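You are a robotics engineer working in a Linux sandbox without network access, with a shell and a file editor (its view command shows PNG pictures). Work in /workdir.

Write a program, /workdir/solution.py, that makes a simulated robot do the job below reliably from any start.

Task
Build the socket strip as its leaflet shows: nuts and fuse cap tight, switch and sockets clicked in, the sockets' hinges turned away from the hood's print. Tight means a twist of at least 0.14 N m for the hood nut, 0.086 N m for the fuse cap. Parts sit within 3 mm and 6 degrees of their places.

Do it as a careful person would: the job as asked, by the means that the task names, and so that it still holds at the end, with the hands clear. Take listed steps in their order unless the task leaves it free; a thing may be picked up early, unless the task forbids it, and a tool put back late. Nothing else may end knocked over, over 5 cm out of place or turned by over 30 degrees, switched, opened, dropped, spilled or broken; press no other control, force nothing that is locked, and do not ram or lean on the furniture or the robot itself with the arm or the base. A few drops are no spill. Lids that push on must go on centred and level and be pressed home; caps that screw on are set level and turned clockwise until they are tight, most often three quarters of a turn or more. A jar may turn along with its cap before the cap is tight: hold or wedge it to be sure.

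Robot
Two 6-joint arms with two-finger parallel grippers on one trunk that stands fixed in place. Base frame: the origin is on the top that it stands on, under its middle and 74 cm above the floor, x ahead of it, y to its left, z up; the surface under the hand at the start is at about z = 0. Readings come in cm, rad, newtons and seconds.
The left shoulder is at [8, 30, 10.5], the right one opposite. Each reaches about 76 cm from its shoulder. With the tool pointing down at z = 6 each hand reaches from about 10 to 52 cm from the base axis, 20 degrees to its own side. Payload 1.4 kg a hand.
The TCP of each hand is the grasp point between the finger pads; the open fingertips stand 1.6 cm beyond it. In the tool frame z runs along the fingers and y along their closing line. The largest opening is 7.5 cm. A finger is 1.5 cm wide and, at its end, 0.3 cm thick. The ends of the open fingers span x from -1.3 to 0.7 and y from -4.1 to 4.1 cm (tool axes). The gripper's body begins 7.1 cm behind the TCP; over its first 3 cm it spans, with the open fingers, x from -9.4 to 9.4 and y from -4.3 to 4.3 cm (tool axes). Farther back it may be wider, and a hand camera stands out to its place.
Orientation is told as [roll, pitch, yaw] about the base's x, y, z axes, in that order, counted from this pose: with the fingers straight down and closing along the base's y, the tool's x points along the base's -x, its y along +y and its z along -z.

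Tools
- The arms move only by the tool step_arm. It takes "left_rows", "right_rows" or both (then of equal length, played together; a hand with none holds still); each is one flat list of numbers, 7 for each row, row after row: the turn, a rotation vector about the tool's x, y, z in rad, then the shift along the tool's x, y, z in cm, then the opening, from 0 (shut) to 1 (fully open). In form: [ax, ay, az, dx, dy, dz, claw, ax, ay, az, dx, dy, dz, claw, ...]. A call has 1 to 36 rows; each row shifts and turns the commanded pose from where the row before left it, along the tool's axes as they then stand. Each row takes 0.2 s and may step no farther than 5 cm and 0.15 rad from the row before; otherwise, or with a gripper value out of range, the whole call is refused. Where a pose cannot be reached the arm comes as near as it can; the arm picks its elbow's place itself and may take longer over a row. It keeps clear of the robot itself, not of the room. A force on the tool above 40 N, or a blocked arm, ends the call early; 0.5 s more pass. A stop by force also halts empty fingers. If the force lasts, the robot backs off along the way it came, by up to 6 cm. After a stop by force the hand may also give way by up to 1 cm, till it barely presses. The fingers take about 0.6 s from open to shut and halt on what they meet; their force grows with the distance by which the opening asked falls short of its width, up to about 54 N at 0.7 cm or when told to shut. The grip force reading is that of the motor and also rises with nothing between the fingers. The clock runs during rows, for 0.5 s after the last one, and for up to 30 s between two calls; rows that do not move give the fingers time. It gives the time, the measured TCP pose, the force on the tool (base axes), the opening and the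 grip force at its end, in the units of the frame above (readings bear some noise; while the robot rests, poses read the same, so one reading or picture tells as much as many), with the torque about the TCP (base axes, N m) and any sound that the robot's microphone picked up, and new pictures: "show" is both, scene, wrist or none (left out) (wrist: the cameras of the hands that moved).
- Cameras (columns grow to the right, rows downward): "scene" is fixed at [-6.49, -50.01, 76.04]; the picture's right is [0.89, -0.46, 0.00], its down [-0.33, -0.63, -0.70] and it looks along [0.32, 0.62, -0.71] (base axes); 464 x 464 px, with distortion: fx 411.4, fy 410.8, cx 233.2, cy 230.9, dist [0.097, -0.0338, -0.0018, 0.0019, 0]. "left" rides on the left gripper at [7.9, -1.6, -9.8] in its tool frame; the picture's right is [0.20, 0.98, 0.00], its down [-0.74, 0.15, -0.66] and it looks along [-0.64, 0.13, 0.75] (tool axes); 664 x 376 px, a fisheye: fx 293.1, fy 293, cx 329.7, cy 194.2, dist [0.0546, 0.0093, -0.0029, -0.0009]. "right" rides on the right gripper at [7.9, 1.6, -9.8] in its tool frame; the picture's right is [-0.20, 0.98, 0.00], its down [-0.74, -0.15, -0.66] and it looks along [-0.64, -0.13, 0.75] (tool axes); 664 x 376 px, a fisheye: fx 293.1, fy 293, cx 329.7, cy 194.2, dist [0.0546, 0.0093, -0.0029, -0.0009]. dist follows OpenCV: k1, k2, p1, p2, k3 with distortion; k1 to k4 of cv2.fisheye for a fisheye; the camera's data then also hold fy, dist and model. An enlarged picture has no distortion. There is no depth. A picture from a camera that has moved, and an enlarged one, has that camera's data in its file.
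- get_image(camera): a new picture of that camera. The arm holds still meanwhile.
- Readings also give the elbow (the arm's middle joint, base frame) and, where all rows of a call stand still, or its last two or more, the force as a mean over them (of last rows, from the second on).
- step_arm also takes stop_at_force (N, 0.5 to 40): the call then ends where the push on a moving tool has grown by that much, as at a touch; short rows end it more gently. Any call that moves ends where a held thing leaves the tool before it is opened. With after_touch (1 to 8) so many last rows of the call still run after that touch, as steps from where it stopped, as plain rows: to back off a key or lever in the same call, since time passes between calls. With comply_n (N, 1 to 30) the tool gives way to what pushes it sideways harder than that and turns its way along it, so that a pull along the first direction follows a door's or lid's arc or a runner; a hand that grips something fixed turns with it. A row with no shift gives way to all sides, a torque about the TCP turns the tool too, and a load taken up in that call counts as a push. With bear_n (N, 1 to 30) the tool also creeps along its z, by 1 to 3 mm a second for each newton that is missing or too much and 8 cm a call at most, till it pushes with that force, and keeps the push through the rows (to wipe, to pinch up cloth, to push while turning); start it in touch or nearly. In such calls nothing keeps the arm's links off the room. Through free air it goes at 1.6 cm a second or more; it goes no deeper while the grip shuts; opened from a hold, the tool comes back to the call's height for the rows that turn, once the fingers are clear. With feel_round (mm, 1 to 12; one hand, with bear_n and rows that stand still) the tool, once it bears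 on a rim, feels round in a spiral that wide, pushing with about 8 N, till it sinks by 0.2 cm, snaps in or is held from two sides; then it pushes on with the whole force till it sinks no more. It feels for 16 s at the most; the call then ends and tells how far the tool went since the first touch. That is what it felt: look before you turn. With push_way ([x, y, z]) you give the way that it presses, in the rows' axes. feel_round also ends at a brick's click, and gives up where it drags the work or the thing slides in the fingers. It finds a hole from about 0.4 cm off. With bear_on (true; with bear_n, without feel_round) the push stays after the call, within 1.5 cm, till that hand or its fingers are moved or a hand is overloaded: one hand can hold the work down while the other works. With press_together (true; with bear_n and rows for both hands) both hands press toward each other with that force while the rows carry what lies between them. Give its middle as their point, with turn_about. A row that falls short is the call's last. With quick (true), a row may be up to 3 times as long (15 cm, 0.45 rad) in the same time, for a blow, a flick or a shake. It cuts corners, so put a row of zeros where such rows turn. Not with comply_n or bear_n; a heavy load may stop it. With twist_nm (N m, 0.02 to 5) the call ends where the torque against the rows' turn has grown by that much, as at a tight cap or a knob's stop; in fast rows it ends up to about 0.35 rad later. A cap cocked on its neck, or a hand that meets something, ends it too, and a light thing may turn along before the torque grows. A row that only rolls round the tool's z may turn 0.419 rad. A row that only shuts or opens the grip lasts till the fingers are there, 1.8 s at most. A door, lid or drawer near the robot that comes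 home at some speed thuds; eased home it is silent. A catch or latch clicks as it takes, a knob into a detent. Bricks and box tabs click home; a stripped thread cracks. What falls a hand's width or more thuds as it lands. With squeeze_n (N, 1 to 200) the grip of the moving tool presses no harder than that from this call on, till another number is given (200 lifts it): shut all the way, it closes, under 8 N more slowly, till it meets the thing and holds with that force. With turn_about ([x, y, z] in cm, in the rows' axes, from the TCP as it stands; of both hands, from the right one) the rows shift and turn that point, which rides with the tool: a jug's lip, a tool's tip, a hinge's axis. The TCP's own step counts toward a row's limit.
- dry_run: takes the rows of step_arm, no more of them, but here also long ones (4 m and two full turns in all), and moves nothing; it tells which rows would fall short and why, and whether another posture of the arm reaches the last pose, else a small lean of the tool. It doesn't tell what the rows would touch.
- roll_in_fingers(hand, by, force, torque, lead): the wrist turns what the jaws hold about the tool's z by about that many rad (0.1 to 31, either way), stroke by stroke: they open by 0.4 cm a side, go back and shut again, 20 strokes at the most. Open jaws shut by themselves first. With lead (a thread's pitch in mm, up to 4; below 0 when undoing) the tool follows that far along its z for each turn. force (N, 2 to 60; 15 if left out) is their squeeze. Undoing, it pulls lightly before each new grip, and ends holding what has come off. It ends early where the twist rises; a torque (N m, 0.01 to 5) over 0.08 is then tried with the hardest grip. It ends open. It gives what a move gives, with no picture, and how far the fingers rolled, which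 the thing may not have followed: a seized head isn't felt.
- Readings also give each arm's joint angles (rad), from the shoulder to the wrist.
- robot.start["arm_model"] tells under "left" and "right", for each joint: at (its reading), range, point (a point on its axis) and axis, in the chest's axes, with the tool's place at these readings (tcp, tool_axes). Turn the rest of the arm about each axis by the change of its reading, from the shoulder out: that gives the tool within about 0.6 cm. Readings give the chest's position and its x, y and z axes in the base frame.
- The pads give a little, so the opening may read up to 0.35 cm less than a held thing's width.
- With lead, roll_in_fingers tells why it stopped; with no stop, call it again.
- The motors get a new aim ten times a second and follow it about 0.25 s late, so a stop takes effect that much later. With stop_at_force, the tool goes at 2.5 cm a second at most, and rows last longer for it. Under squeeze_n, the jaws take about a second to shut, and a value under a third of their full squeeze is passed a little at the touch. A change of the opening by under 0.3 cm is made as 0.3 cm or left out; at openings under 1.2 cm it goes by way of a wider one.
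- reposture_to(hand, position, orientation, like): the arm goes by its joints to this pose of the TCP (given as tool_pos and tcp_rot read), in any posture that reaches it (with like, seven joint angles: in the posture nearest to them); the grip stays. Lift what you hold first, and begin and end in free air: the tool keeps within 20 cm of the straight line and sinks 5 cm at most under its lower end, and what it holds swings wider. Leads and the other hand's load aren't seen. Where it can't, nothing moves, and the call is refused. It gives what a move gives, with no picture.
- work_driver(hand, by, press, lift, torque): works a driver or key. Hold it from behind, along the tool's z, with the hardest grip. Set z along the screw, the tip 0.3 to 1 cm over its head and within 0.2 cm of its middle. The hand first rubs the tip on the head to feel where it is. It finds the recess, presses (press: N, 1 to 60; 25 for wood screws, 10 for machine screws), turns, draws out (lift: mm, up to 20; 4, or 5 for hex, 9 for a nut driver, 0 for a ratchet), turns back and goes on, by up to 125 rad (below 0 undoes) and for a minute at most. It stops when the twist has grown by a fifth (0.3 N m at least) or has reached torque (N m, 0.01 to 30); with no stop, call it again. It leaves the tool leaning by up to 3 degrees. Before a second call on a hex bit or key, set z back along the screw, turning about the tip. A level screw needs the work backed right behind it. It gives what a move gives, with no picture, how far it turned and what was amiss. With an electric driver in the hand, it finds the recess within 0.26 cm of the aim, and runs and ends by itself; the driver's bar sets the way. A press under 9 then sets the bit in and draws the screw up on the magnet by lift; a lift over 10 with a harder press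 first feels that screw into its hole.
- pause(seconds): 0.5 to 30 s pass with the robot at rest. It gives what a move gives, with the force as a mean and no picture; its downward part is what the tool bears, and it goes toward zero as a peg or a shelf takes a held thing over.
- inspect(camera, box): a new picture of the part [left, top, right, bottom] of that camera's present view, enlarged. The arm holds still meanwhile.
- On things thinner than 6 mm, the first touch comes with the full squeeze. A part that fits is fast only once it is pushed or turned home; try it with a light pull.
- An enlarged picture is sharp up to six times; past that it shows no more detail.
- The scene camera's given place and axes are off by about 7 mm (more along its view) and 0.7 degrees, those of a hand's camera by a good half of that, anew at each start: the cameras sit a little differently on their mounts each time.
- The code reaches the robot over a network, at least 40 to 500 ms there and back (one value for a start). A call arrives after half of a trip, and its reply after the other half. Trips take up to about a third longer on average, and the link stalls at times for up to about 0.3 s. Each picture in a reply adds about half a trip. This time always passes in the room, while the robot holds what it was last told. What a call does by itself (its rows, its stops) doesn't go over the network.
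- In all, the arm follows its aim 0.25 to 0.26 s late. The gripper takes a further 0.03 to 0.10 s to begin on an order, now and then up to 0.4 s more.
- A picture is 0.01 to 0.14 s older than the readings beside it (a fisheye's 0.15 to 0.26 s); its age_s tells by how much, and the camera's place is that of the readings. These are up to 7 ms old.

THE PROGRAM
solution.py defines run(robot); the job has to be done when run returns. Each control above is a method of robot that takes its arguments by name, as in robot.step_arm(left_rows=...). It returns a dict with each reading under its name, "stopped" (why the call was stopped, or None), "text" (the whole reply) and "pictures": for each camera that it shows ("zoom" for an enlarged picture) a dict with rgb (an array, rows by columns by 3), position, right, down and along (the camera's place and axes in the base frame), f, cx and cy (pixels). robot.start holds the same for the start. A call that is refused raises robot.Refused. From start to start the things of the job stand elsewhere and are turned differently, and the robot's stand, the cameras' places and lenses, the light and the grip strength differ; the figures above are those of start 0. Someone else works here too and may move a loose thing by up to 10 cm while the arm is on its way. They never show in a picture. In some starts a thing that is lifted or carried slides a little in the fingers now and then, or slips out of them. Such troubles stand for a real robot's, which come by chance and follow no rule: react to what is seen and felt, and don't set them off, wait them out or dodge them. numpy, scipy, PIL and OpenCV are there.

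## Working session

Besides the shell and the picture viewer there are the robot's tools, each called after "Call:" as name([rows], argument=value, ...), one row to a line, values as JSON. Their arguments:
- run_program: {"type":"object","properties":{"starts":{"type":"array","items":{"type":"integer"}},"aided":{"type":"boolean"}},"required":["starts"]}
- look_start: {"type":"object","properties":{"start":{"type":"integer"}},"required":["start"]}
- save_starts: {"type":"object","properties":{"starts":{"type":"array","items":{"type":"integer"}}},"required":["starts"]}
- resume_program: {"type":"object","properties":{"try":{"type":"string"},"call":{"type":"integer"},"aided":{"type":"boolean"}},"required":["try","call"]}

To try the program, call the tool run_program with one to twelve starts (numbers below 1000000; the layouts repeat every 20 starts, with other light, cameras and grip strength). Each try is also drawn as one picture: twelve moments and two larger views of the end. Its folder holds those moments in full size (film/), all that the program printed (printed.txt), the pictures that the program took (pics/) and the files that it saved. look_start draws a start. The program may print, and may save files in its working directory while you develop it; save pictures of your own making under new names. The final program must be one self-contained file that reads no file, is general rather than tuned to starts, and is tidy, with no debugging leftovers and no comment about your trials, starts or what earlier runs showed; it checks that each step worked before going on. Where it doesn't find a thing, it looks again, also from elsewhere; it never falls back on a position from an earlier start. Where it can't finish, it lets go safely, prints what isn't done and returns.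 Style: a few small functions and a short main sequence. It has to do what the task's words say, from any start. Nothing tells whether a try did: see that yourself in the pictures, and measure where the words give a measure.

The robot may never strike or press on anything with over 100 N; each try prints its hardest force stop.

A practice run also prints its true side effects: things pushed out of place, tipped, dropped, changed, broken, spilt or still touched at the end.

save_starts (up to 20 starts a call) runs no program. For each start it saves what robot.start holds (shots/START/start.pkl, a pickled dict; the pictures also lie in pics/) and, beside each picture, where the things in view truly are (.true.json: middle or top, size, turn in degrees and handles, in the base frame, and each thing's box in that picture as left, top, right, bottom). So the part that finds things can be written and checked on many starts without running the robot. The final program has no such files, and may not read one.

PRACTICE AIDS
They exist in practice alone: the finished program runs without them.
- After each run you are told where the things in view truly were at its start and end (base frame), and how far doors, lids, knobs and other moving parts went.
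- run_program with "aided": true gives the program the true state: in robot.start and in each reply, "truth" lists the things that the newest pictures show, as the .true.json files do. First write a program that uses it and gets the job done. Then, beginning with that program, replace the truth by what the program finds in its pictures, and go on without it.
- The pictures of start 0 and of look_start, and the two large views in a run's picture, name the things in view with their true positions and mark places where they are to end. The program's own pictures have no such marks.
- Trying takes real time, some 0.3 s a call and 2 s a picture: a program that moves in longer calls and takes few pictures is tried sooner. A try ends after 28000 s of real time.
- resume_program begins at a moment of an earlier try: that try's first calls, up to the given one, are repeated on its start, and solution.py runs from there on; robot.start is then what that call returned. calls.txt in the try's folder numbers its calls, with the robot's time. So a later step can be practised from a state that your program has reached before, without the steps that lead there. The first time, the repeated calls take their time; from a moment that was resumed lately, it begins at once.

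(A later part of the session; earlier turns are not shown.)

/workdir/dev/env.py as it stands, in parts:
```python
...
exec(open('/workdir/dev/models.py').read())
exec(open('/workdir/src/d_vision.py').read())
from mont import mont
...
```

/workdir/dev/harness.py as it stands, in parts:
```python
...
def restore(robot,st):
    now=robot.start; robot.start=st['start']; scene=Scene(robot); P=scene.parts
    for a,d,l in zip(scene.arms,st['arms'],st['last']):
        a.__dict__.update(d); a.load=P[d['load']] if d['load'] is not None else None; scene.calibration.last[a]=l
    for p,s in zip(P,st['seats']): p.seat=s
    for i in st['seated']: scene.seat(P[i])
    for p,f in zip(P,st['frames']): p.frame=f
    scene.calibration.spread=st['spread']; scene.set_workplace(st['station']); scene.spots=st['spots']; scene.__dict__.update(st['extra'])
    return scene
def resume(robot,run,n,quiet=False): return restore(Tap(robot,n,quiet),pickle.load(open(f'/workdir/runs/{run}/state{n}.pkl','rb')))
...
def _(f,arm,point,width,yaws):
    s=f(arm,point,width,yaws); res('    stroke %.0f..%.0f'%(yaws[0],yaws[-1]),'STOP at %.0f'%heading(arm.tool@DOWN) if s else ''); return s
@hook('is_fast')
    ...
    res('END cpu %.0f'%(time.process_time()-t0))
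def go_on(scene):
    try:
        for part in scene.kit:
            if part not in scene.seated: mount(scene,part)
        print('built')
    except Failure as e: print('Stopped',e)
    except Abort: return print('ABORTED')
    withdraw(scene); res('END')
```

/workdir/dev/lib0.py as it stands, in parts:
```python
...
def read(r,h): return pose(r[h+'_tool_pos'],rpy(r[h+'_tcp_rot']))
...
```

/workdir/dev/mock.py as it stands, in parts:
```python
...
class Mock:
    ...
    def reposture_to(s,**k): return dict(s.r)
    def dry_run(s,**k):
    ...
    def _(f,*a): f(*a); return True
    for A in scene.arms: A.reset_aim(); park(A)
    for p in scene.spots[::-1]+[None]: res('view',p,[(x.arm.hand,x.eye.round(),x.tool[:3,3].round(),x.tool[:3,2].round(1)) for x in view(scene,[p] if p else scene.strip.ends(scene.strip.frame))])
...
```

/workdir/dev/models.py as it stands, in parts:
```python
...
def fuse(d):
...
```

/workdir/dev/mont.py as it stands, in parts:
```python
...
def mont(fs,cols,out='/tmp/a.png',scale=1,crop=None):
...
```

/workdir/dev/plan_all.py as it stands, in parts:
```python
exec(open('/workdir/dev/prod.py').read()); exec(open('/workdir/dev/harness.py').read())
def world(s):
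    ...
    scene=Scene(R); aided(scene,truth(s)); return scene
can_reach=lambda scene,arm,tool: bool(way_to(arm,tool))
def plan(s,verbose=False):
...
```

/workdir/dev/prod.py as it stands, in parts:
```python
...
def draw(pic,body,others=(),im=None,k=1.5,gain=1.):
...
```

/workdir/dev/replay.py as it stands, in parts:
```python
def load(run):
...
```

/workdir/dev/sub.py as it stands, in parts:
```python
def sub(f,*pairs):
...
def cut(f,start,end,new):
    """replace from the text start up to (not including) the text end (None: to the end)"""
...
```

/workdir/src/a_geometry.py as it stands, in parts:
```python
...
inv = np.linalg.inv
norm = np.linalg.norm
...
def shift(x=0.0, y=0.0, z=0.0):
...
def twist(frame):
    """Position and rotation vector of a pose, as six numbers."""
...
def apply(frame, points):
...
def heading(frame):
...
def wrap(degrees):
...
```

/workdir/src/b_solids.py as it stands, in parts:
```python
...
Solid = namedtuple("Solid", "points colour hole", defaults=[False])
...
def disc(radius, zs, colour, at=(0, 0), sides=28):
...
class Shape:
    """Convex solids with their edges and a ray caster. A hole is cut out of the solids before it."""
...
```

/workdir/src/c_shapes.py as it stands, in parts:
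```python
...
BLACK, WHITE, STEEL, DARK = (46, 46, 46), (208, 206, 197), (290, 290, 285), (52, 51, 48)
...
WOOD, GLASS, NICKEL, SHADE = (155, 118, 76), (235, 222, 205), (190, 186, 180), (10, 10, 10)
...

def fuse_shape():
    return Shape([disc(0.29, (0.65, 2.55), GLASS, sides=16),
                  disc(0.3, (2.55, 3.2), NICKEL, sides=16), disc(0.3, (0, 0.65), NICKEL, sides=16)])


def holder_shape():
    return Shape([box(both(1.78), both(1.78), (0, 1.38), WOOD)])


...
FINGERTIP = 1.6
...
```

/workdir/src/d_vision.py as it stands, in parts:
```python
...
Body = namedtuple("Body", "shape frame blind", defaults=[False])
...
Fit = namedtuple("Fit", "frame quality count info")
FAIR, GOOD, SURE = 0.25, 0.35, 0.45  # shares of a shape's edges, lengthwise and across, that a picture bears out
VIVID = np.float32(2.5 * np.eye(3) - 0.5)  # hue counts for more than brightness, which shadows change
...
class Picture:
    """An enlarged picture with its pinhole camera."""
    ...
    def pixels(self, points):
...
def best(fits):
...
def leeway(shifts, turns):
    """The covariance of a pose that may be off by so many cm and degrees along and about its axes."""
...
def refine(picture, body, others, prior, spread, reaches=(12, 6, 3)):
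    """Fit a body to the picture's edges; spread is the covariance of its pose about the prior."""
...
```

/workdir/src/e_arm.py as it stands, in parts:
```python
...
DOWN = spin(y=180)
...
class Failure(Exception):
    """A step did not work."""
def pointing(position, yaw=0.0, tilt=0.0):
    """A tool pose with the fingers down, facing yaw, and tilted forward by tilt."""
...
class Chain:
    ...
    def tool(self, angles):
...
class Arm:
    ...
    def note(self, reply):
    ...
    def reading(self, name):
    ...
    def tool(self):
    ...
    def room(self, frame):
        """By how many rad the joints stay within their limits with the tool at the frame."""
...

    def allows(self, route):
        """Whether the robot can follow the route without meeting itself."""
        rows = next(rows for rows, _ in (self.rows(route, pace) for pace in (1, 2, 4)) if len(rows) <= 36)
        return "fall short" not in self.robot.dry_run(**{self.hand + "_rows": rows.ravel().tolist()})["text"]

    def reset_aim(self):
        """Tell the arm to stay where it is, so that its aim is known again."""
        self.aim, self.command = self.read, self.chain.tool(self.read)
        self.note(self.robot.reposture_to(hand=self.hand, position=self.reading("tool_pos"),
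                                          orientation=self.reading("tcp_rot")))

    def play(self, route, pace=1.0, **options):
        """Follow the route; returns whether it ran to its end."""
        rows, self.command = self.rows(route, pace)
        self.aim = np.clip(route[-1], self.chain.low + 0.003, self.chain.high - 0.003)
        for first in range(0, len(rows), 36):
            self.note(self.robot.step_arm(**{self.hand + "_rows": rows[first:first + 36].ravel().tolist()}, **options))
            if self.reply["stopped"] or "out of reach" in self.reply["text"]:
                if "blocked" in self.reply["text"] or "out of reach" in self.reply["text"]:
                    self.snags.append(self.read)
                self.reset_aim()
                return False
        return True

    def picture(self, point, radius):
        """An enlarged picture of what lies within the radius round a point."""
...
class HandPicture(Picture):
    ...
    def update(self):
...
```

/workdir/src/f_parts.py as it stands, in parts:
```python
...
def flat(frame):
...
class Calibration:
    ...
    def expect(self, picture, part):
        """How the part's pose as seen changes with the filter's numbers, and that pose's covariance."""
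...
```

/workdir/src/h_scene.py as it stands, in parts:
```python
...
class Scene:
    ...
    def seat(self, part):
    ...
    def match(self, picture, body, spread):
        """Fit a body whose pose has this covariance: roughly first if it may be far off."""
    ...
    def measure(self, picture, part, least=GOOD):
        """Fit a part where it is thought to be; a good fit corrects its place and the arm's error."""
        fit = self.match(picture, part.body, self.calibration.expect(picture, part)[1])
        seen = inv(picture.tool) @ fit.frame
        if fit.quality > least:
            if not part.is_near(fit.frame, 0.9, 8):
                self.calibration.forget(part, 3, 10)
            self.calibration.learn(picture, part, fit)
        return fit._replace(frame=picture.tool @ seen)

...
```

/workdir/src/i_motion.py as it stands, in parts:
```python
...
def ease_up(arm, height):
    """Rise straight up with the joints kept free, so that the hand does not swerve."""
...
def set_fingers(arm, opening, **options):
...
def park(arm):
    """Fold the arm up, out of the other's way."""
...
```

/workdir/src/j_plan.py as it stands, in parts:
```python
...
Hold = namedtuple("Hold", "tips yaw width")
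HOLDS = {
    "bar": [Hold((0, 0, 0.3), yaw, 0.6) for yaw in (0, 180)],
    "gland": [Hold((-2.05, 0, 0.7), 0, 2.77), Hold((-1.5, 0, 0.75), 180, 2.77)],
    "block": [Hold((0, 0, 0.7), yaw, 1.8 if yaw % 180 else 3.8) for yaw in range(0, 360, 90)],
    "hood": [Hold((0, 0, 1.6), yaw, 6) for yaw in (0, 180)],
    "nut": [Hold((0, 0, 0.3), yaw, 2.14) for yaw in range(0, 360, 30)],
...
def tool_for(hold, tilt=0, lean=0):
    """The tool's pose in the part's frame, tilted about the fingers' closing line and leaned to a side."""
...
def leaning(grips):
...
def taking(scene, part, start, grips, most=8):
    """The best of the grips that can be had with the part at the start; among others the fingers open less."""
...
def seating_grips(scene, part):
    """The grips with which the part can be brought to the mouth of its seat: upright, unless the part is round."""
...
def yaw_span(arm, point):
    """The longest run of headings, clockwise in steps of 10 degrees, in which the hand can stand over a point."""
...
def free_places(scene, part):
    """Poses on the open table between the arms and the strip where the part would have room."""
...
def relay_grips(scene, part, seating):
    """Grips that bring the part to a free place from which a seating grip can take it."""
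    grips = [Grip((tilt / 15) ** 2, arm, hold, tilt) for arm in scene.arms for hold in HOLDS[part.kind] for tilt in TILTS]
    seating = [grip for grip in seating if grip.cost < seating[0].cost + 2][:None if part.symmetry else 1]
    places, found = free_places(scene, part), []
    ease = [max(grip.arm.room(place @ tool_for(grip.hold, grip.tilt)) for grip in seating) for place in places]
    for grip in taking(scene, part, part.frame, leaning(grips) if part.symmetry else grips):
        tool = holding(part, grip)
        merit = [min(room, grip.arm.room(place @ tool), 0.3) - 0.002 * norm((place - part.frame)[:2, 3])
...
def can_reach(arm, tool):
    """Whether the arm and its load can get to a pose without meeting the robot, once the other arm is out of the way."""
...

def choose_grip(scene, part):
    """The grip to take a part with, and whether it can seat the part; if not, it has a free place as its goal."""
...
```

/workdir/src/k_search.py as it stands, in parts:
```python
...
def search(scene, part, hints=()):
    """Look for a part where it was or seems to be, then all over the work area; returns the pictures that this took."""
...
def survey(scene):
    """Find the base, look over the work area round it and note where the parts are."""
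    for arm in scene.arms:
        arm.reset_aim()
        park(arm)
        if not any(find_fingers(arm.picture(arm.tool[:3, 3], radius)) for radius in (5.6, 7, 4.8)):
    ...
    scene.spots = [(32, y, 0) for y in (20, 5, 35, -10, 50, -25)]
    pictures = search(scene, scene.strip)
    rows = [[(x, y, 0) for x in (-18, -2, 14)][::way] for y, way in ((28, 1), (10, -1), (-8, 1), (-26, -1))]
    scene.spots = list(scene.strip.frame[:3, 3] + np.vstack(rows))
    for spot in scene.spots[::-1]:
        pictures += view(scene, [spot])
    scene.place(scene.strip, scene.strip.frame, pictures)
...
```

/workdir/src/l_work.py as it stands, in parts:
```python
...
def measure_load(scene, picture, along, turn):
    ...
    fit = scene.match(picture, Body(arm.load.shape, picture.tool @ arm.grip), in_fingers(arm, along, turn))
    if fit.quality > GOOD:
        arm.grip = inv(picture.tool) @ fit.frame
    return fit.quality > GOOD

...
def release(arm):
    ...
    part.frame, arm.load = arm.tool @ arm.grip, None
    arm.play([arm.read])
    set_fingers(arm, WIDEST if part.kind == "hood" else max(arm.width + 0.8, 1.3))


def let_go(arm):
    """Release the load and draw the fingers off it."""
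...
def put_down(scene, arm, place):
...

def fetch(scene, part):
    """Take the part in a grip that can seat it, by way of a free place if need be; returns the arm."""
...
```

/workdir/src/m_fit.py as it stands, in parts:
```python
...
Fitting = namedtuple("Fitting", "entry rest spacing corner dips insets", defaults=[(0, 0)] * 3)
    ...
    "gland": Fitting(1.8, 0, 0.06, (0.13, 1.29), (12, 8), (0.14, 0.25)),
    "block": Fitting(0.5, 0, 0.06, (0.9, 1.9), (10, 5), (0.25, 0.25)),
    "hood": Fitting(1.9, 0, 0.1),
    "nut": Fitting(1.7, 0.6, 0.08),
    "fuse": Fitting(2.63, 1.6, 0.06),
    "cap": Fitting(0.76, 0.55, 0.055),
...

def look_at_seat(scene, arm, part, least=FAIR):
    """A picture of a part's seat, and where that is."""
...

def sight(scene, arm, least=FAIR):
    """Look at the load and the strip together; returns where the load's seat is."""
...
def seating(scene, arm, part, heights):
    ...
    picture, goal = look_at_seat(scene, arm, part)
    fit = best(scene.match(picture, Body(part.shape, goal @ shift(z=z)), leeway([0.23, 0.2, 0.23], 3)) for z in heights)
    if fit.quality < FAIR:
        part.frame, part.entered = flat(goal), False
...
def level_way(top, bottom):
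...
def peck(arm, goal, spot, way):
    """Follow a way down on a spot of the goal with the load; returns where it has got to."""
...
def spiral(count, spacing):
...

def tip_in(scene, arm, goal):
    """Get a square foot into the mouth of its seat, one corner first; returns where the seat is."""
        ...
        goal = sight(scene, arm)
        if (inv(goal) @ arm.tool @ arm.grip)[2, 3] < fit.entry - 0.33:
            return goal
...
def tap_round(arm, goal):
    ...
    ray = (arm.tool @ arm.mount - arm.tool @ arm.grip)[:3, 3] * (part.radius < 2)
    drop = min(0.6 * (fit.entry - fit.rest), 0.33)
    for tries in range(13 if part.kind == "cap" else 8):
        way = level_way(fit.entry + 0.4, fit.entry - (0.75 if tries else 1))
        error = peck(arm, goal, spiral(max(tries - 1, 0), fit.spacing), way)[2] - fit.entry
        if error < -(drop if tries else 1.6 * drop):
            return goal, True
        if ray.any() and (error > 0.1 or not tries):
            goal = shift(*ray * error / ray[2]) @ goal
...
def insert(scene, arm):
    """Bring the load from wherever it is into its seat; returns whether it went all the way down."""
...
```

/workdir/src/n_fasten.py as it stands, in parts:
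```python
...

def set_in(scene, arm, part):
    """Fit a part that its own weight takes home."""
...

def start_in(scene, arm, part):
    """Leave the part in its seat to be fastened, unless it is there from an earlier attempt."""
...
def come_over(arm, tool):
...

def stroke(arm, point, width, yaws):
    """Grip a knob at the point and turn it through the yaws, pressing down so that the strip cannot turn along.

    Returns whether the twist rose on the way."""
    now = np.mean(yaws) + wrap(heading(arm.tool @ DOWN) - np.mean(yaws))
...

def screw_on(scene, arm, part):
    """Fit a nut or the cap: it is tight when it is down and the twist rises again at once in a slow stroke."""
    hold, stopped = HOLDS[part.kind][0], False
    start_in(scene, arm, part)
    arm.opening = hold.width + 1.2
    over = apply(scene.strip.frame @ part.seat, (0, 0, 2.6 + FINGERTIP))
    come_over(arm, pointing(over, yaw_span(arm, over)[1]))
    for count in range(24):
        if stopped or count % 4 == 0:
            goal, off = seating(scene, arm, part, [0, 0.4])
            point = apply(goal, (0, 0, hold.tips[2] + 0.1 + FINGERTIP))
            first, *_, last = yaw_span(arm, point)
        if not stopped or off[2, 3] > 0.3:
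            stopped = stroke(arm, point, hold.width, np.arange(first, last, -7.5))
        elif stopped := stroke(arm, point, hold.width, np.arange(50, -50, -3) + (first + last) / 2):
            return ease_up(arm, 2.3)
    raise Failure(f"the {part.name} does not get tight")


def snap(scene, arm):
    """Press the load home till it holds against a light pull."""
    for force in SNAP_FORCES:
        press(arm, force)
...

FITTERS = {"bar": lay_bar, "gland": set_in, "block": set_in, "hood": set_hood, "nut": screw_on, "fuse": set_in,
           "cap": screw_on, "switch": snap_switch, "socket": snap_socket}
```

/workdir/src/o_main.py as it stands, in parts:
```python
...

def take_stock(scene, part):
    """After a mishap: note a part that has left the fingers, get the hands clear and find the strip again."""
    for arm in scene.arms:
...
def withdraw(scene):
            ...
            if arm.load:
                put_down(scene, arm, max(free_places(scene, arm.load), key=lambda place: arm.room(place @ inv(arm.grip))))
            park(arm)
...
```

View /tmp/a.png

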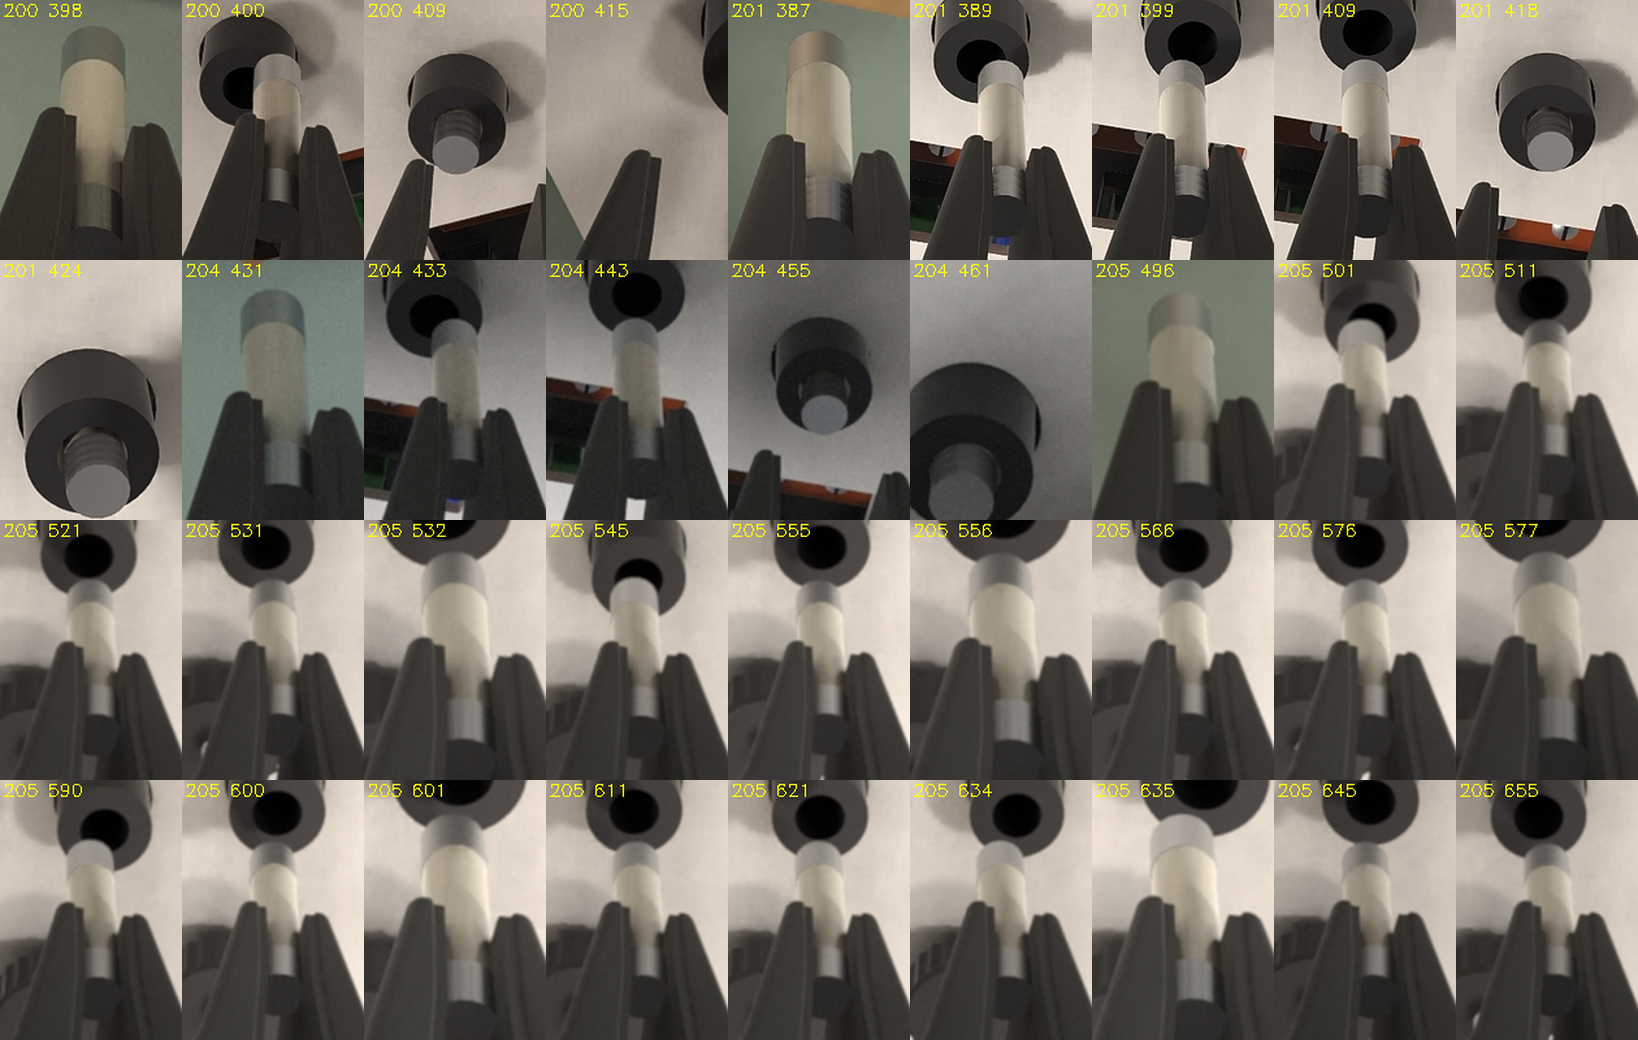

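```bash
cd /workdir; export OMP_NUM_THREADS=1; cat > /tmp/b.py <<'EOF'
exec(open('/workdir/dev/prod.py').read()); import pickle,sys
D=[]
for s,r,p,o in pickle.load(open('/tmp/fuse.pkl','rb')):
    P=Picture.__new__(Picture); P.__dict__.update(p); D.append((s,r,P,[Body(Shape([Solid(*x) for x in a]),b,c) for a,b,c in o]))
def fs(low,glass,side,top,R=.318,G=.31): return Shape([disc(G,(.65,2.55),glass,sides=16),disc(R,(0,.65),low,sides=16),disc(R,(2.55,3.19),side,sides=16),disc(R,(3.19,3.2),top,sides=16)])
def held(sh,name):
    Q=[];F={}
    for s,r,P,o in D:
        if 'load' not in r['why']: continue
        f=refine(P,Body(sh,r['prior']),o,r['prior'],r['spread'],(20,12,6,3)); Q.append(f.quality); c=inv(P.frame)@f.frame
        F.setdefault(s,[]).append(np.r_[c[:2,3]/c[2,3]*14,c[2,3]])
    print(name,'q mean %.2f min %.2f'%(np.mean(Q),min(Q)),'sd',np.sqrt(np.mean([np.var(v,0) for v in F.values()],0)).round(3),'mean',np.mean([np.mean(v,0) for v in F.values()],0).round(3))
held(fuse_shape(),'old')
for low in ((190,186,180),(170,168,165),(200,205,200)):
  for glass in (GLASS,(260,245,215)):
    for side in ((165,170,165),(200,200,195)):
      held(fs(low,glass,side,DARK),f'{low} {glass} {side}')
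for side,top in (((70,70,70),(128,128,128)),((46,46,46),(128,128,128)),((100,100,100),(128,128,128))):
  sh=fs(NICKEL,GLASS,side,top)
  for s,r,P,o in D:
    if 'gen' not in r['why']: continue
    out=[]
    for z in (0,.5,1):
        g=r['prior']@shift(z=z); f=refine(P,Body(sh,g),o,g,leeway([.05,.05,.23],[1,1,1]),(20,12,6,3)); out.append('%.2f %s'%(f.quality,(inv(r['prior'])@f.frame)[:3,3].round(2)))
    print(side,s,*out)
EOF
python3 /tmp/b.py
```

```text
old q mean 0.41 min 0.29 sd [0.011 0.035 0.034] mean [ 0.049 -2.56  15.643]
(190, 186, 180) (235, 222, 205) (165, 170, 165) q mean 0.44 min 0.26 sd [0.01  0.035 0.033] mean [ 0.049 -2.542 15.659]
(190, 186, 180) (235, 222, 205) (200, 200, 195) q mean 0.44 min 0.27 sd [0.01  0.035 0.033] mean [ 0.049 -2.542 15.655]
(190, 186, 180) (260, 245, 215) (165, 170, 165) q mean 0.45 min 0.27 sd [0.01  0.035 0.034] mean [ 0.049 -2.544 15.655]
(190, 186, 180) (260, 245, 215) (200, 200, 195) q mean 0.45 min 0.27 sd [0.01  0.035 0.035] mean [ 0.049 -2.544 15.653]
(170, 168, 165) (235, 222, 205) (165, 170, 165) q mean 0.43 min 0.25 sd [0.01  0.035 0.034] mean [ 0.049 -2.543 15.654]
(170, 168, 165) (235, 222, 205) (200, 200, 195) q mean 0.43 min 0.24 sd [0.01  0.035 0.034] mean [ 0.049 -2.543 15.654]
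(170, 168, 165) (260, 245, 215) (165, 170, 165) q mean 0.43 min 0.25 sd [0.01  0.036 0.034] mean [ 0.049 -2.545 15.654]
(170, 168, 165) (260, 245, 215) (200, 200, 195) q mean 0.43 min 0.25 sd [0.01  0.036 0.034] mean [ 0.049 -2.545 15.653]
(200, 205, 200) (235, 222, 205) (165, 170, 165) q mean 0.44 min 0.27 sd [0.01  0.035 0.035] mean [ 0.049 -2.544 15.654]
(200, 205, 200) (235, 222, 205) (200, 200, 195) q mean 0.44 min 0.27 sd [0.01  0.035 0.035] mean [ 0.049 -2.544 15.654]
(200, 205, 200) (260, 245, 215) (165, 170, 165) q mean 0.45 min 0.28 sd [0.01  0.036 0.033] mean [ 0.049 -2.545 15.653]
(200, 205, 200) (260, 245, 215) (200, 200, 195) q mean 0.45 min 0.28 sd [0.01  0.036 0.034] mean [ 0.049 -2.545 15.653]
(70, 70, 70) 200 0.60 [-0.01  0.    0.07] 0.63 [-0.01  0.03  0.14] 0.18 [-0.02  0.01  0.94]
(70, 70, 70) 201 0.74 [-0.01 -0.01  0.19] 0.68 [-0.01 -0.04  0.28] 0.19 [-0.02 -0.    1.15]
(70, 70, 70) 204 0.73 [ 0.01 -0.02  0.15] 0.69 [ 0.03 -0.03  0.23] 0.12 [ 0.   -0.    1.04]
(70, 70, 70) 212 0.68 [ 0.04 -0.    0.19] 0.66 [0.04 0.02 0.28] 0.17 [ 0.04 -0.01  1.07]
(70, 70, 70) 219 0.76 [-0.02  0.02  0.26] 0.77 [-0.04 -0.01  0.36] 0.16 [-0.02  0.02  1.23]
(46, 46, 46) 200 0.57 [-0.01  0.    0.07] 0.60 [-0.01  0.03  0.14] 0.19 [-0.01  0.01  0.94]
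(46, 46, 46) 201 0.73 [-0.01 -0.01  0.19] 0.66 [-0.01 -0.04  0.28] 0.18 [-0.02 -0.    1.14]
(46, 46, 46) 204 0.73 [ 0.01 -0.02  0.15] 0.68 [ 0.03 -0.04  0.23] 0.11 [0.   0.   1.04]
(46, 46, 46) 212 0.64 [ 0.03 -0.    0.19] 0.61 [0.04 0.02 0.28] 0.16 [ 0.04 -0.01  1.07]
(46, 46, 46) 219 0.75 [-0.02  0.02  0.26] 0.73 [-0.03 -0.01  0.36] 0.15 [-0.02  0.02  1.23]
(100, 100, 100) 200 0.60 [-0.01  0.    0.07] 0.64 [-0.01  0.03  0.14] 0.22 [-0.01  0.01  0.95]
(100, 100, 100) 201 0.73 [-0.01 -0.02  0.19] 0.67 [-0.01 -0.04  0.28] 0.20 [-0.02 -0.    1.14]
(100, 100, 100) 204 0.69 [ 0.01 -0.01  0.15] 0.65 [ 0.03 -0.03  0.23] 0.14 [-0.   -0.    1.05]
(100, 100, 100) 212 0.70 [ 0.04 -0.01  0.19] 0.68 [0.05 0.02 0.28] 0.18 [ 0.04 -0.01  1.07]
(100, 100, 100) 219 0.75 [-0.02  0.02  0.26] 0.72 [-0.04 -0.    0.37] 0.18 [-0.02  0.02  1.22]
```

```bash
cd /workdir; export OMP_NUM_THREADS=1; cat > /tmp/c.py <<'EOF'
src=open('/tmp/b.py').read(); exec(src[:src.index("held(fuse_shape")])
def fs(L=.65,R=.318,G=.31,H=3.2,low=(200,205,200),glass=(260,245,215),side=(190,190,185),top=DARK): return Shape([disc(G,(L,H-L),glass,sides=16),disc(R,(0,L),low,sides=16),disc(R,(H-L,H-.01),side,sides=16),disc(R,(H-.01,H),top,sides=16)])
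for L in (.5,.55,.6,.65,.7): held(fs(L),f'L {L}')
for H in (3.0,3.1,3.3): held(fs(.6,H=H),f'H {H}')
for R,G in ((.3,.29),(.31,.3),(.33,.32),(.32,.3)): held(fs(.6,R,G),f'R {R} {G}')
ims=[]; sh=fs(.6)
for s,r,P,o in [d for d in D if 'load' in d[1]['why']][::4][:12]:
    f=refine(P,Body(sh,r['prior']),o,r['prior'],r['spread'],(20,12,6,3)); im=draw(P,Body(sh,f.frame),o,None,k=2); c=2*P.pixels(apply(f.frame,(0,0,1.5))).astype(int); im=im[max(c[1]-250,0):c[1]+250,max(c[0]-120,0):c[0]+120].copy(); cv2.putText(im,'%d %.2f'%(s,f.quality),(2,14),0,.5,(255,255,0)); ims.append(im)
mont(ims,6)
EOF
python3 /tmp/c.py
```

```text
L 0.5 q mean 0.42 min 0.27 sd [0.009 0.042 0.066] mean [ 0.048 -2.521 15.701]
L 0.55 q mean 0.44 min 0.27 sd [0.008 0.036 0.043] mean [ 0.049 -2.525 15.688]
L 0.6 q mean 0.44 min 0.28 sd [0.009 0.034 0.033] mean [ 0.049 -2.533 15.669]
L 0.65 q mean 0.44 min 0.28 sd [0.01  0.036 0.035] mean [ 0.049 -2.545 15.651]
L 0.7 q mean 0.43 min 0.27 sd [0.01  0.039 0.053] mean [ 0.049 -2.555 15.629]
H 3.0 q mean 0.44 min 0.28 sd [0.01  0.035 0.105] mean [ 0.051 -2.535 15.52 ]
H 3.1 q mean 0.44 min 0.28 sd [0.01  0.035 0.058] mean [ 0.05  -2.535 15.597]
H 3.3 q mean 0.44 min 0.28 sd [0.009 0.034 0.057] mean [ 0.048 -2.532 15.728]
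R 0.3 0.29 q mean 0.45 min 0.32 sd [0.01  0.034 0.091] mean [ 0.049 -2.547 15.576]
R 0.31 0.3 q mean 0.45 min 0.31 sd [0.01  0.035 0.057] mean [ 0.048 -2.539 15.619]
R 0.33 0.32 q mean 0.43 min 0.26 sd [0.009 0.035 0.075] mean [ 0.051 -2.524 15.735]
R 0.32 0.3 q mean 0.45 min 0.29 sd [0.01  0.034 0.033] mean [ 0.049 -2.534 15.675]
```

View /tmp/a.png

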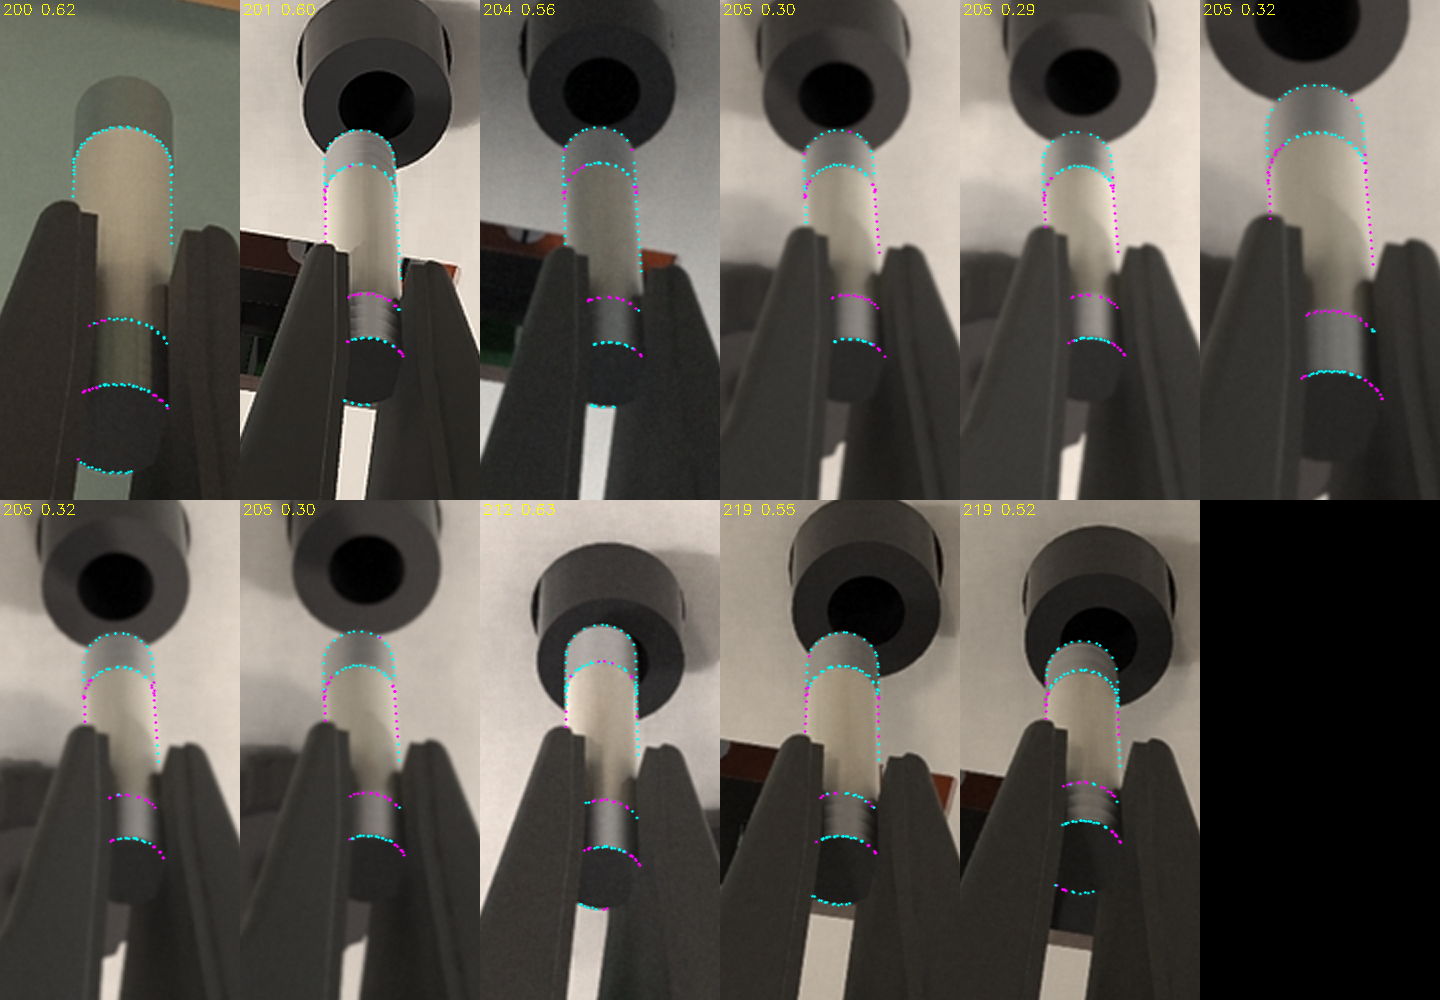

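```bash
cd /workdir; export OMP_NUM_THREADS=1; cat > /tmp/e.py <<'EOF'
exec(open('/workdir/dev/sub.py').read())
cut('src/c_shapes.py','def fuse_shape','def holder_shape','''def fuse_shape(side=NICKEL, top=DARK):
    """Its metal ends mirror what is round them."""
    pieces = [(0.305, (0.62, 2.58), GLASS), (0.318, (0, 0.62), NICKEL), (0.318, (2.58, 3.19), side), (0.318, (3.19, 3.2), top)]
    return Shape([disc(*piece, sides=16) for piece in pieces])


''')
sub('src/c_shapes.py','(235, 222, 205)','(260, 245, 215)')
cut('src/e_arm.py','    def allows','    def play','''    def allows(self, route):
        """Whether the robot can follow the route without meeting itself, by its readings and as it truly stands."""
        route = [*route, route[-1] + self.error[:6]]
        rows = next(rows for rows, _ in (self.rows(route, pace) for pace in (1, 2, 4)) if len(rows) <= 36)
        return "fall short" not in self.robot.dry_run(**{self.hand + "_rows": rows.ravel().tolist()})["text"]

    def reset_aims(self):
        """Tell both arms to stay where they are, so that their aims are known again."""
        self.partner.note(self.reply)
        for arm in (self.partner, self):
            arm.aim, arm.command = arm.read, arm.chain.tool(arm.read)
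            arm.note(self.robot.reposture_to(hand=arm.hand, position=arm.reading("tool_pos"),
                                             orientation=arm.reading("tcp_rot")))

''')
sub('src/e_arm.py','self.reset_aim()','self.reset_aims()')
sub('src/k_search.py','''    for arm in scene.arms:
        arm.reset_aim()
''','''    scene.arms[0].reset_aims()
    for arm in scene.arms:
''')
sub('src/h_scene.py','''        fit = self.match(picture, part.body, self.calibration.expect(picture, part)[1])
''','''        spread, level = self.calibration.expect(picture, part)[1], np.diag([1, 1, 1, 0.15, 0.15, 1])
        # A lean must fit clearly better than none, as edges that run side by side are easily mixed up.
        fit = max((self.match(picture, part.body, each) for each in (spread, level @ spread @ level)), key=lambda fit:
                  fit.quality - 0.012 * norm(twist(inv(part.frame) @ fit.frame)[3:5] / np.sqrt(np.diag(spread)[3:5])))
''')
cut('src/j_plan.py','def choose_grip',None,'''def grip_options(scene, part):
    """Grips for a part, the best first, and whether they can seat it; if not, they have a free place as their goal."""
    seating = seating_grips(scene, part)
    direct = taking(scene, part, part.frame, leaning(seating) if part.kind == "bar" else seating)
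    easy = [grip for grip in direct if grip.cost < seating[0].cost + 6]
    yield from ((grip, True) for grip in easy)
    options = [(grip.cost, grip, True) for grip in direct[len(easy):]]
    if seating and part is not scene.fuse:
        options += [(grip.cost + seating[0].cost + 3, grip, False) for grip in relay_grips(scene, part, seating)]
    yield from (option[1:] for option in sorted(options, key=lambda option: option[0]))


def choose_grip(scene, part):
    for grip, direct in grip_options(scene, part):
        if can_reach(grip.arm, part.frame @ tool_for(grip.hold, grip.tilt, grip.lean)):
            return grip, direct
    raise Failure(f"no hand can take the {part.name}")
''')
sub('src/j_plan.py','for grip in taking(scene, part, part.frame, leaning(grips) if part.symmetry else grips):','for grip in taking(scene, part, part.frame, leaning(grips) if part.symmetry else grips, 24):',
 'Hold((0, 0, 0.7), yaw, 1.8','Hold((0, 0, 0.85), yaw, 1.8')
sub('src/l_work.py','''    if fit.quality > GOOD:
        arm.grip = inv(picture.tool) @ fit.frame
    return fit.quality > GOOD''','''    seen = fit.quality > (FAINT if arm.load is scene.fuse else GOOD)
    if seen:
        arm.grip = inv(picture.tool) @ fit.frame
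    return seen''','''def fetch(scene, part):''','''def set_aside(scene, arm):
    put_down(scene, arm, max(free_places(scene, arm.load), key=lambda place: arm.room(place @ inv(arm.grip))))


def fetch(scene, part):''')
sub('src/d_vision.py','FAIR, GOOD, SURE = 0.25, 0.35, 0.45  # shares of a shape\'s edges, lengthwise and across, that a picture bears out','# Shares of a shape\'s edges, lengthwise and across, that a picture bears out.\nFAINT, FAIR, GOOD, SURE = 0.18, 0.25, 0.35, 0.45')
sub('src/m_fit.py','"block": Fitting(0.5, 0, 0.06','"block": Fitting(0.5, 0.1, 0.06','"fuse": Fitting(2.63, 1.6, 0.06)','"fuse": Fitting(2.63, 1.6, 0.045)',
 'def look_at_seat(scene, arm, part, least=FAIR)','def look_at_seat(scene, arm, part, least=FAINT)','def sight(scene, arm, least=FAIR)','def sight(scene, arm, least=FAINT)',
 '''    fit = best(scene.match(picture, Body(part.shape, goal @ shift(z=z)), leeway([0.23, 0.2, 0.23], 3)) for z in heights)
''','''    spread = leeway([0.23, 0.2, 0.23], 3) if part.symmetry else leeway([0.05, 0.05, 0.23], 1)
    fit = best(scene.match(picture, Body(part.shape, goal @ shift(z=z)), spread) for z in heights)
''',
 '''[2, 3] < fit.entry - 0.33:''','''[2, 3] < fit.entry - sunk(fit):''',
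 '''def tip_in(''','''def sunk(fit):
    """How far below its first touch a part is surely in the mouth of its seat."""
    return min(0.6 * (fit.entry - fit.rest), 0.33)


def tip_in(''',
 '''    drop = min(0.6 * (fit.entry - fit.rest), 0.33)
    for tries in range(13 if part.kind == "cap" else 8):
        way = level_way(fit.entry + 0.4, fit.entry - (0.75 if tries else 1))
        error = peck(arm, goal, spiral(max(tries - 1, 0), fit.spacing), way)[2] - fit.entry
        if error < -(drop if tries else 1.6 * drop):
            return goal, True
''','''    bias = np.zeros(2)
    for tries in range(13 if part.kind in ("cap", "fuse") else 8):
        spot, way = spiral(max(tries - 1, 0), fit.spacing), level_way(fit.entry + 0.4, fit.entry - (0.75 if tries else 1))
        *landed, error = peck(arm, goal, spot - bias, way) - [0, 0, fit.entry]
        bias += (landed - spot) / (tries + 1.5)
        if error < -sunk(fit) * (1 if tries else 1.6):
            return goal, True
''')
cut('src/n_fasten.py','def set_in','def start_in','''def check_home(scene, arm, part, height):
    _, off = seating(scene, arm, part, [0, 0.5])
    if norm(off[:2, 3]) > 0.3 or off[2, 3] > height:
        raise Failure(f"the {part.name} has not gone home")


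def set_in(scene, arm, part):
    """Fit a part that its own weight takes home."""
    insert(scene, arm)
    let_go(arm)
    check_home(scene, arm, part, 0.3)


def set_hood(scene, arm, part):
    if not (insert(scene, arm) or insert(scene, arm)):
        raise Failure("the hood does not go down")
    scene.strip.frame = flat(arm.tool @ arm.grip @ inv(part.seat))
    let_go(arm)


''')
sub('src/n_fasten.py','''def stroke(''','''def drop_fuse(scene, arm, part):
    start_in(scene, arm, part)
    part.shape = fuse_shape(side=(70, 70, 70), top=(128, 128, 128))
    come_over(arm, scene.strip.frame @ part.seat @ shift(z=2.5) @ inv(arm.grip))
    check_home(scene, arm, part, 0.6)


def stroke(''','''    Returns whether the twist rose on the way."""''','''    Returns after how many degrees the twist rose, if it did."""''',
'''    arm.play([arm.read])
    set_fingers(arm, width + 1.2)
    return stopped''','''    arm.play([arm.read])
    set_fingers(arm, width + 1.2)
    return abs(wrap(yaws[0] - heading(arm.tool @ DOWN))) if stopped else np.inf''',
'"fuse": set_in','"fuse": drop_fuse')
cut('src/n_fasten.py','def screw_on','def snap(','''def screw_on(scene, arm, part):
    """Fit a nut or the cap: it is tight when it is down and the twist rises again at once in a slow stroke."""
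    width, stopped = HOLDS[part.kind][0].width, False
    start_in(scene, arm, part)
    arm.opening = width + 1.2
    over = apply(scene.strip.frame @ part.seat, (0, 0, 2.6 + FINGERTIP))
    come_over(arm, pointing(over, yaw_span(arm, over)[1]))
    for count in range(24):
        if stopped or count % 4 == 0:
            goal, off = seating(scene, arm, part, [0, 0.4])
            point = apply(goal, (0, 0, 0.7 + FINGERTIP))
            first, *_, last = yaw_span(arm, point)
        slowly = stopped and off[2, 3] < 0.4
        yaws = np.arange(50, -50, -3) + (first + last) / 2 if slowly else np.arange(first, last, -7.5)
        turned = stroke(arm, point, width, yaws)
        if slowly and turned < 30:
            return ease_up(arm, 2)
        stopped = turned < np.inf
    raise Failure(f"the {part.name} does not get tight")


''')
sub('src/o_main.py','''def take_stock(scene, part):
    """After a mishap: note a part that has left the fingers, get the hands clear and find the strip again."""''','''def take_stock(scene, part, anew):
    """After a mishap: get the hands clear and find the strip again; to begin anew, the part is put down."""''',
'''    search(scene, scene.strip)
''','''    search(scene, scene.strip)
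    for arm in scene.arms:
        if anew and arm.load and part is not scene.fuse:
            set_aside(scene, arm)
''','take_stock(scene, part)','take_stock(scene, part, anew=attempt > 1)',
'put_down(scene, arm, max(free_places(scene, arm.load), key=lambda place: arm.room(place @ inv(arm.grip))))','set_aside(scene, arm)')
sub('dev/harness.py',"'STOP at %.0f'%heading(arm.tool@DOWN) if s else '')","'STOP at %.0f'%s if s<999 else '')",
  "    for i in st['seated']: scene.seat(P[i])\n","    for i in st['seated']:\n        if P[i].kind=='fuse': P[i].shape=fuse_shape((70,70,70),(128,128,128))\n        scene.seat(P[i])\n",
  "def go_on(scene):\n    try:\n","def go_on(scene,reset=False):\n    try:\n        if reset: scene.arms[0].reset_aims()\n")
sub('dev/mock.py','for A in scene.arms: A.reset_aim(); park(A)','scene.arms[0].reset_aims()\n    for A in scene.arms: park(A)')
sub('dev/plan_all.py','can_reach=lambda scene,arm,tool','can_reach=lambda arm,tool')
EOF
python3 /tmp/e.py && python3 dev/build.py && python3 dev/mock.py 5 | tail -3; tail -5 /tmp/rp/res.txt; grep -n "CHECKPOINT" runs/038_start{200,201,204,205,212,219}/res.txt | grep -E "nut|fuse"
```

```text
unused: ['_', 'run'] lines 1968 longest 130
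nut: the strip is not to be seen
nut: the strip is not to be seen
nut: the strip is not to be seen
[535 1096s] SEARCH strip
[624 1243s] FAILURE the strip is not to be seen
[624 1243s] SEARCH strip
[713 1390s] FAILURE the strip is not to be seen
[713 1390s] FAILURE the nut could not be fitted
runs/038_start200/res.txt:74:[198 411s] ==== CHECKPOINT nut
runs/038_start200/res.txt:97:[286 655s] ==== CHECKPOINT nut
runs/038_start200/res.txt:125:[387 930s] ==== CHECKPOINT fuse
runs/038_start201/res.txt:67:[193 374s] ==== CHECKPOINT nut
runs/038_start201/res.txt:91:[282 628s] ==== CHECKPOINT nut
runs/038_start201/res.txt:116:[377 885s] ==== CHECKPOINT fuse
runs/038_start204/res.txt:72:[208 425s] ==== CHECKPOINT nut
runs/038_start204/res.txt:100:[309 701s] ==== CHECKPOINT nut
runs/038_start204/res.txt:130:[423 1020s] ==== CHECKPOINT fuse
runs/038_start205/res.txt:96:[270 579s] ==== CHECKPOINT nut
runs/038_start205/res.txt:121:[359 833s] ==== CHECKPOINT nut
runs/038_start205/res.txt:160:[485 1154s] ==== CHECKPOINT fuse
runs/038_start212/res.txt:76:[209 420s] ==== CHECKPOINT nut
runs/038_start212/res.txt:102:[312 712s] ==== CHECKPOINT nut
runs/038_start212/res.txt:127:[413 993s] ==== CHECKPOINT fuse
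runs/038_start219/res.txt:109:[318 719s] ==== CHECKPOINT nut
runs/038_start219/res.txt:133:[412 980s] ==== CHECKPOINT nut
runs/038_start219/res.txt:159:[517 1283s] ==== CHECKPOINT fuseTraceback (most recent call last):
  File "/workdir/dev/mock.py", line 36, in <module>
    if part.frame is not None: mount(scene,part)
                               ~~~~~^^^^^^^^^^^^
  File "<string>", line 80, in w
  File "<string>", line 151, in _
  File "/workdir/src/o_main.py", line 38, in mount
    raise Failure(f"the {part.name} could not be fitted")
Failure: the nut could not be fitted
```

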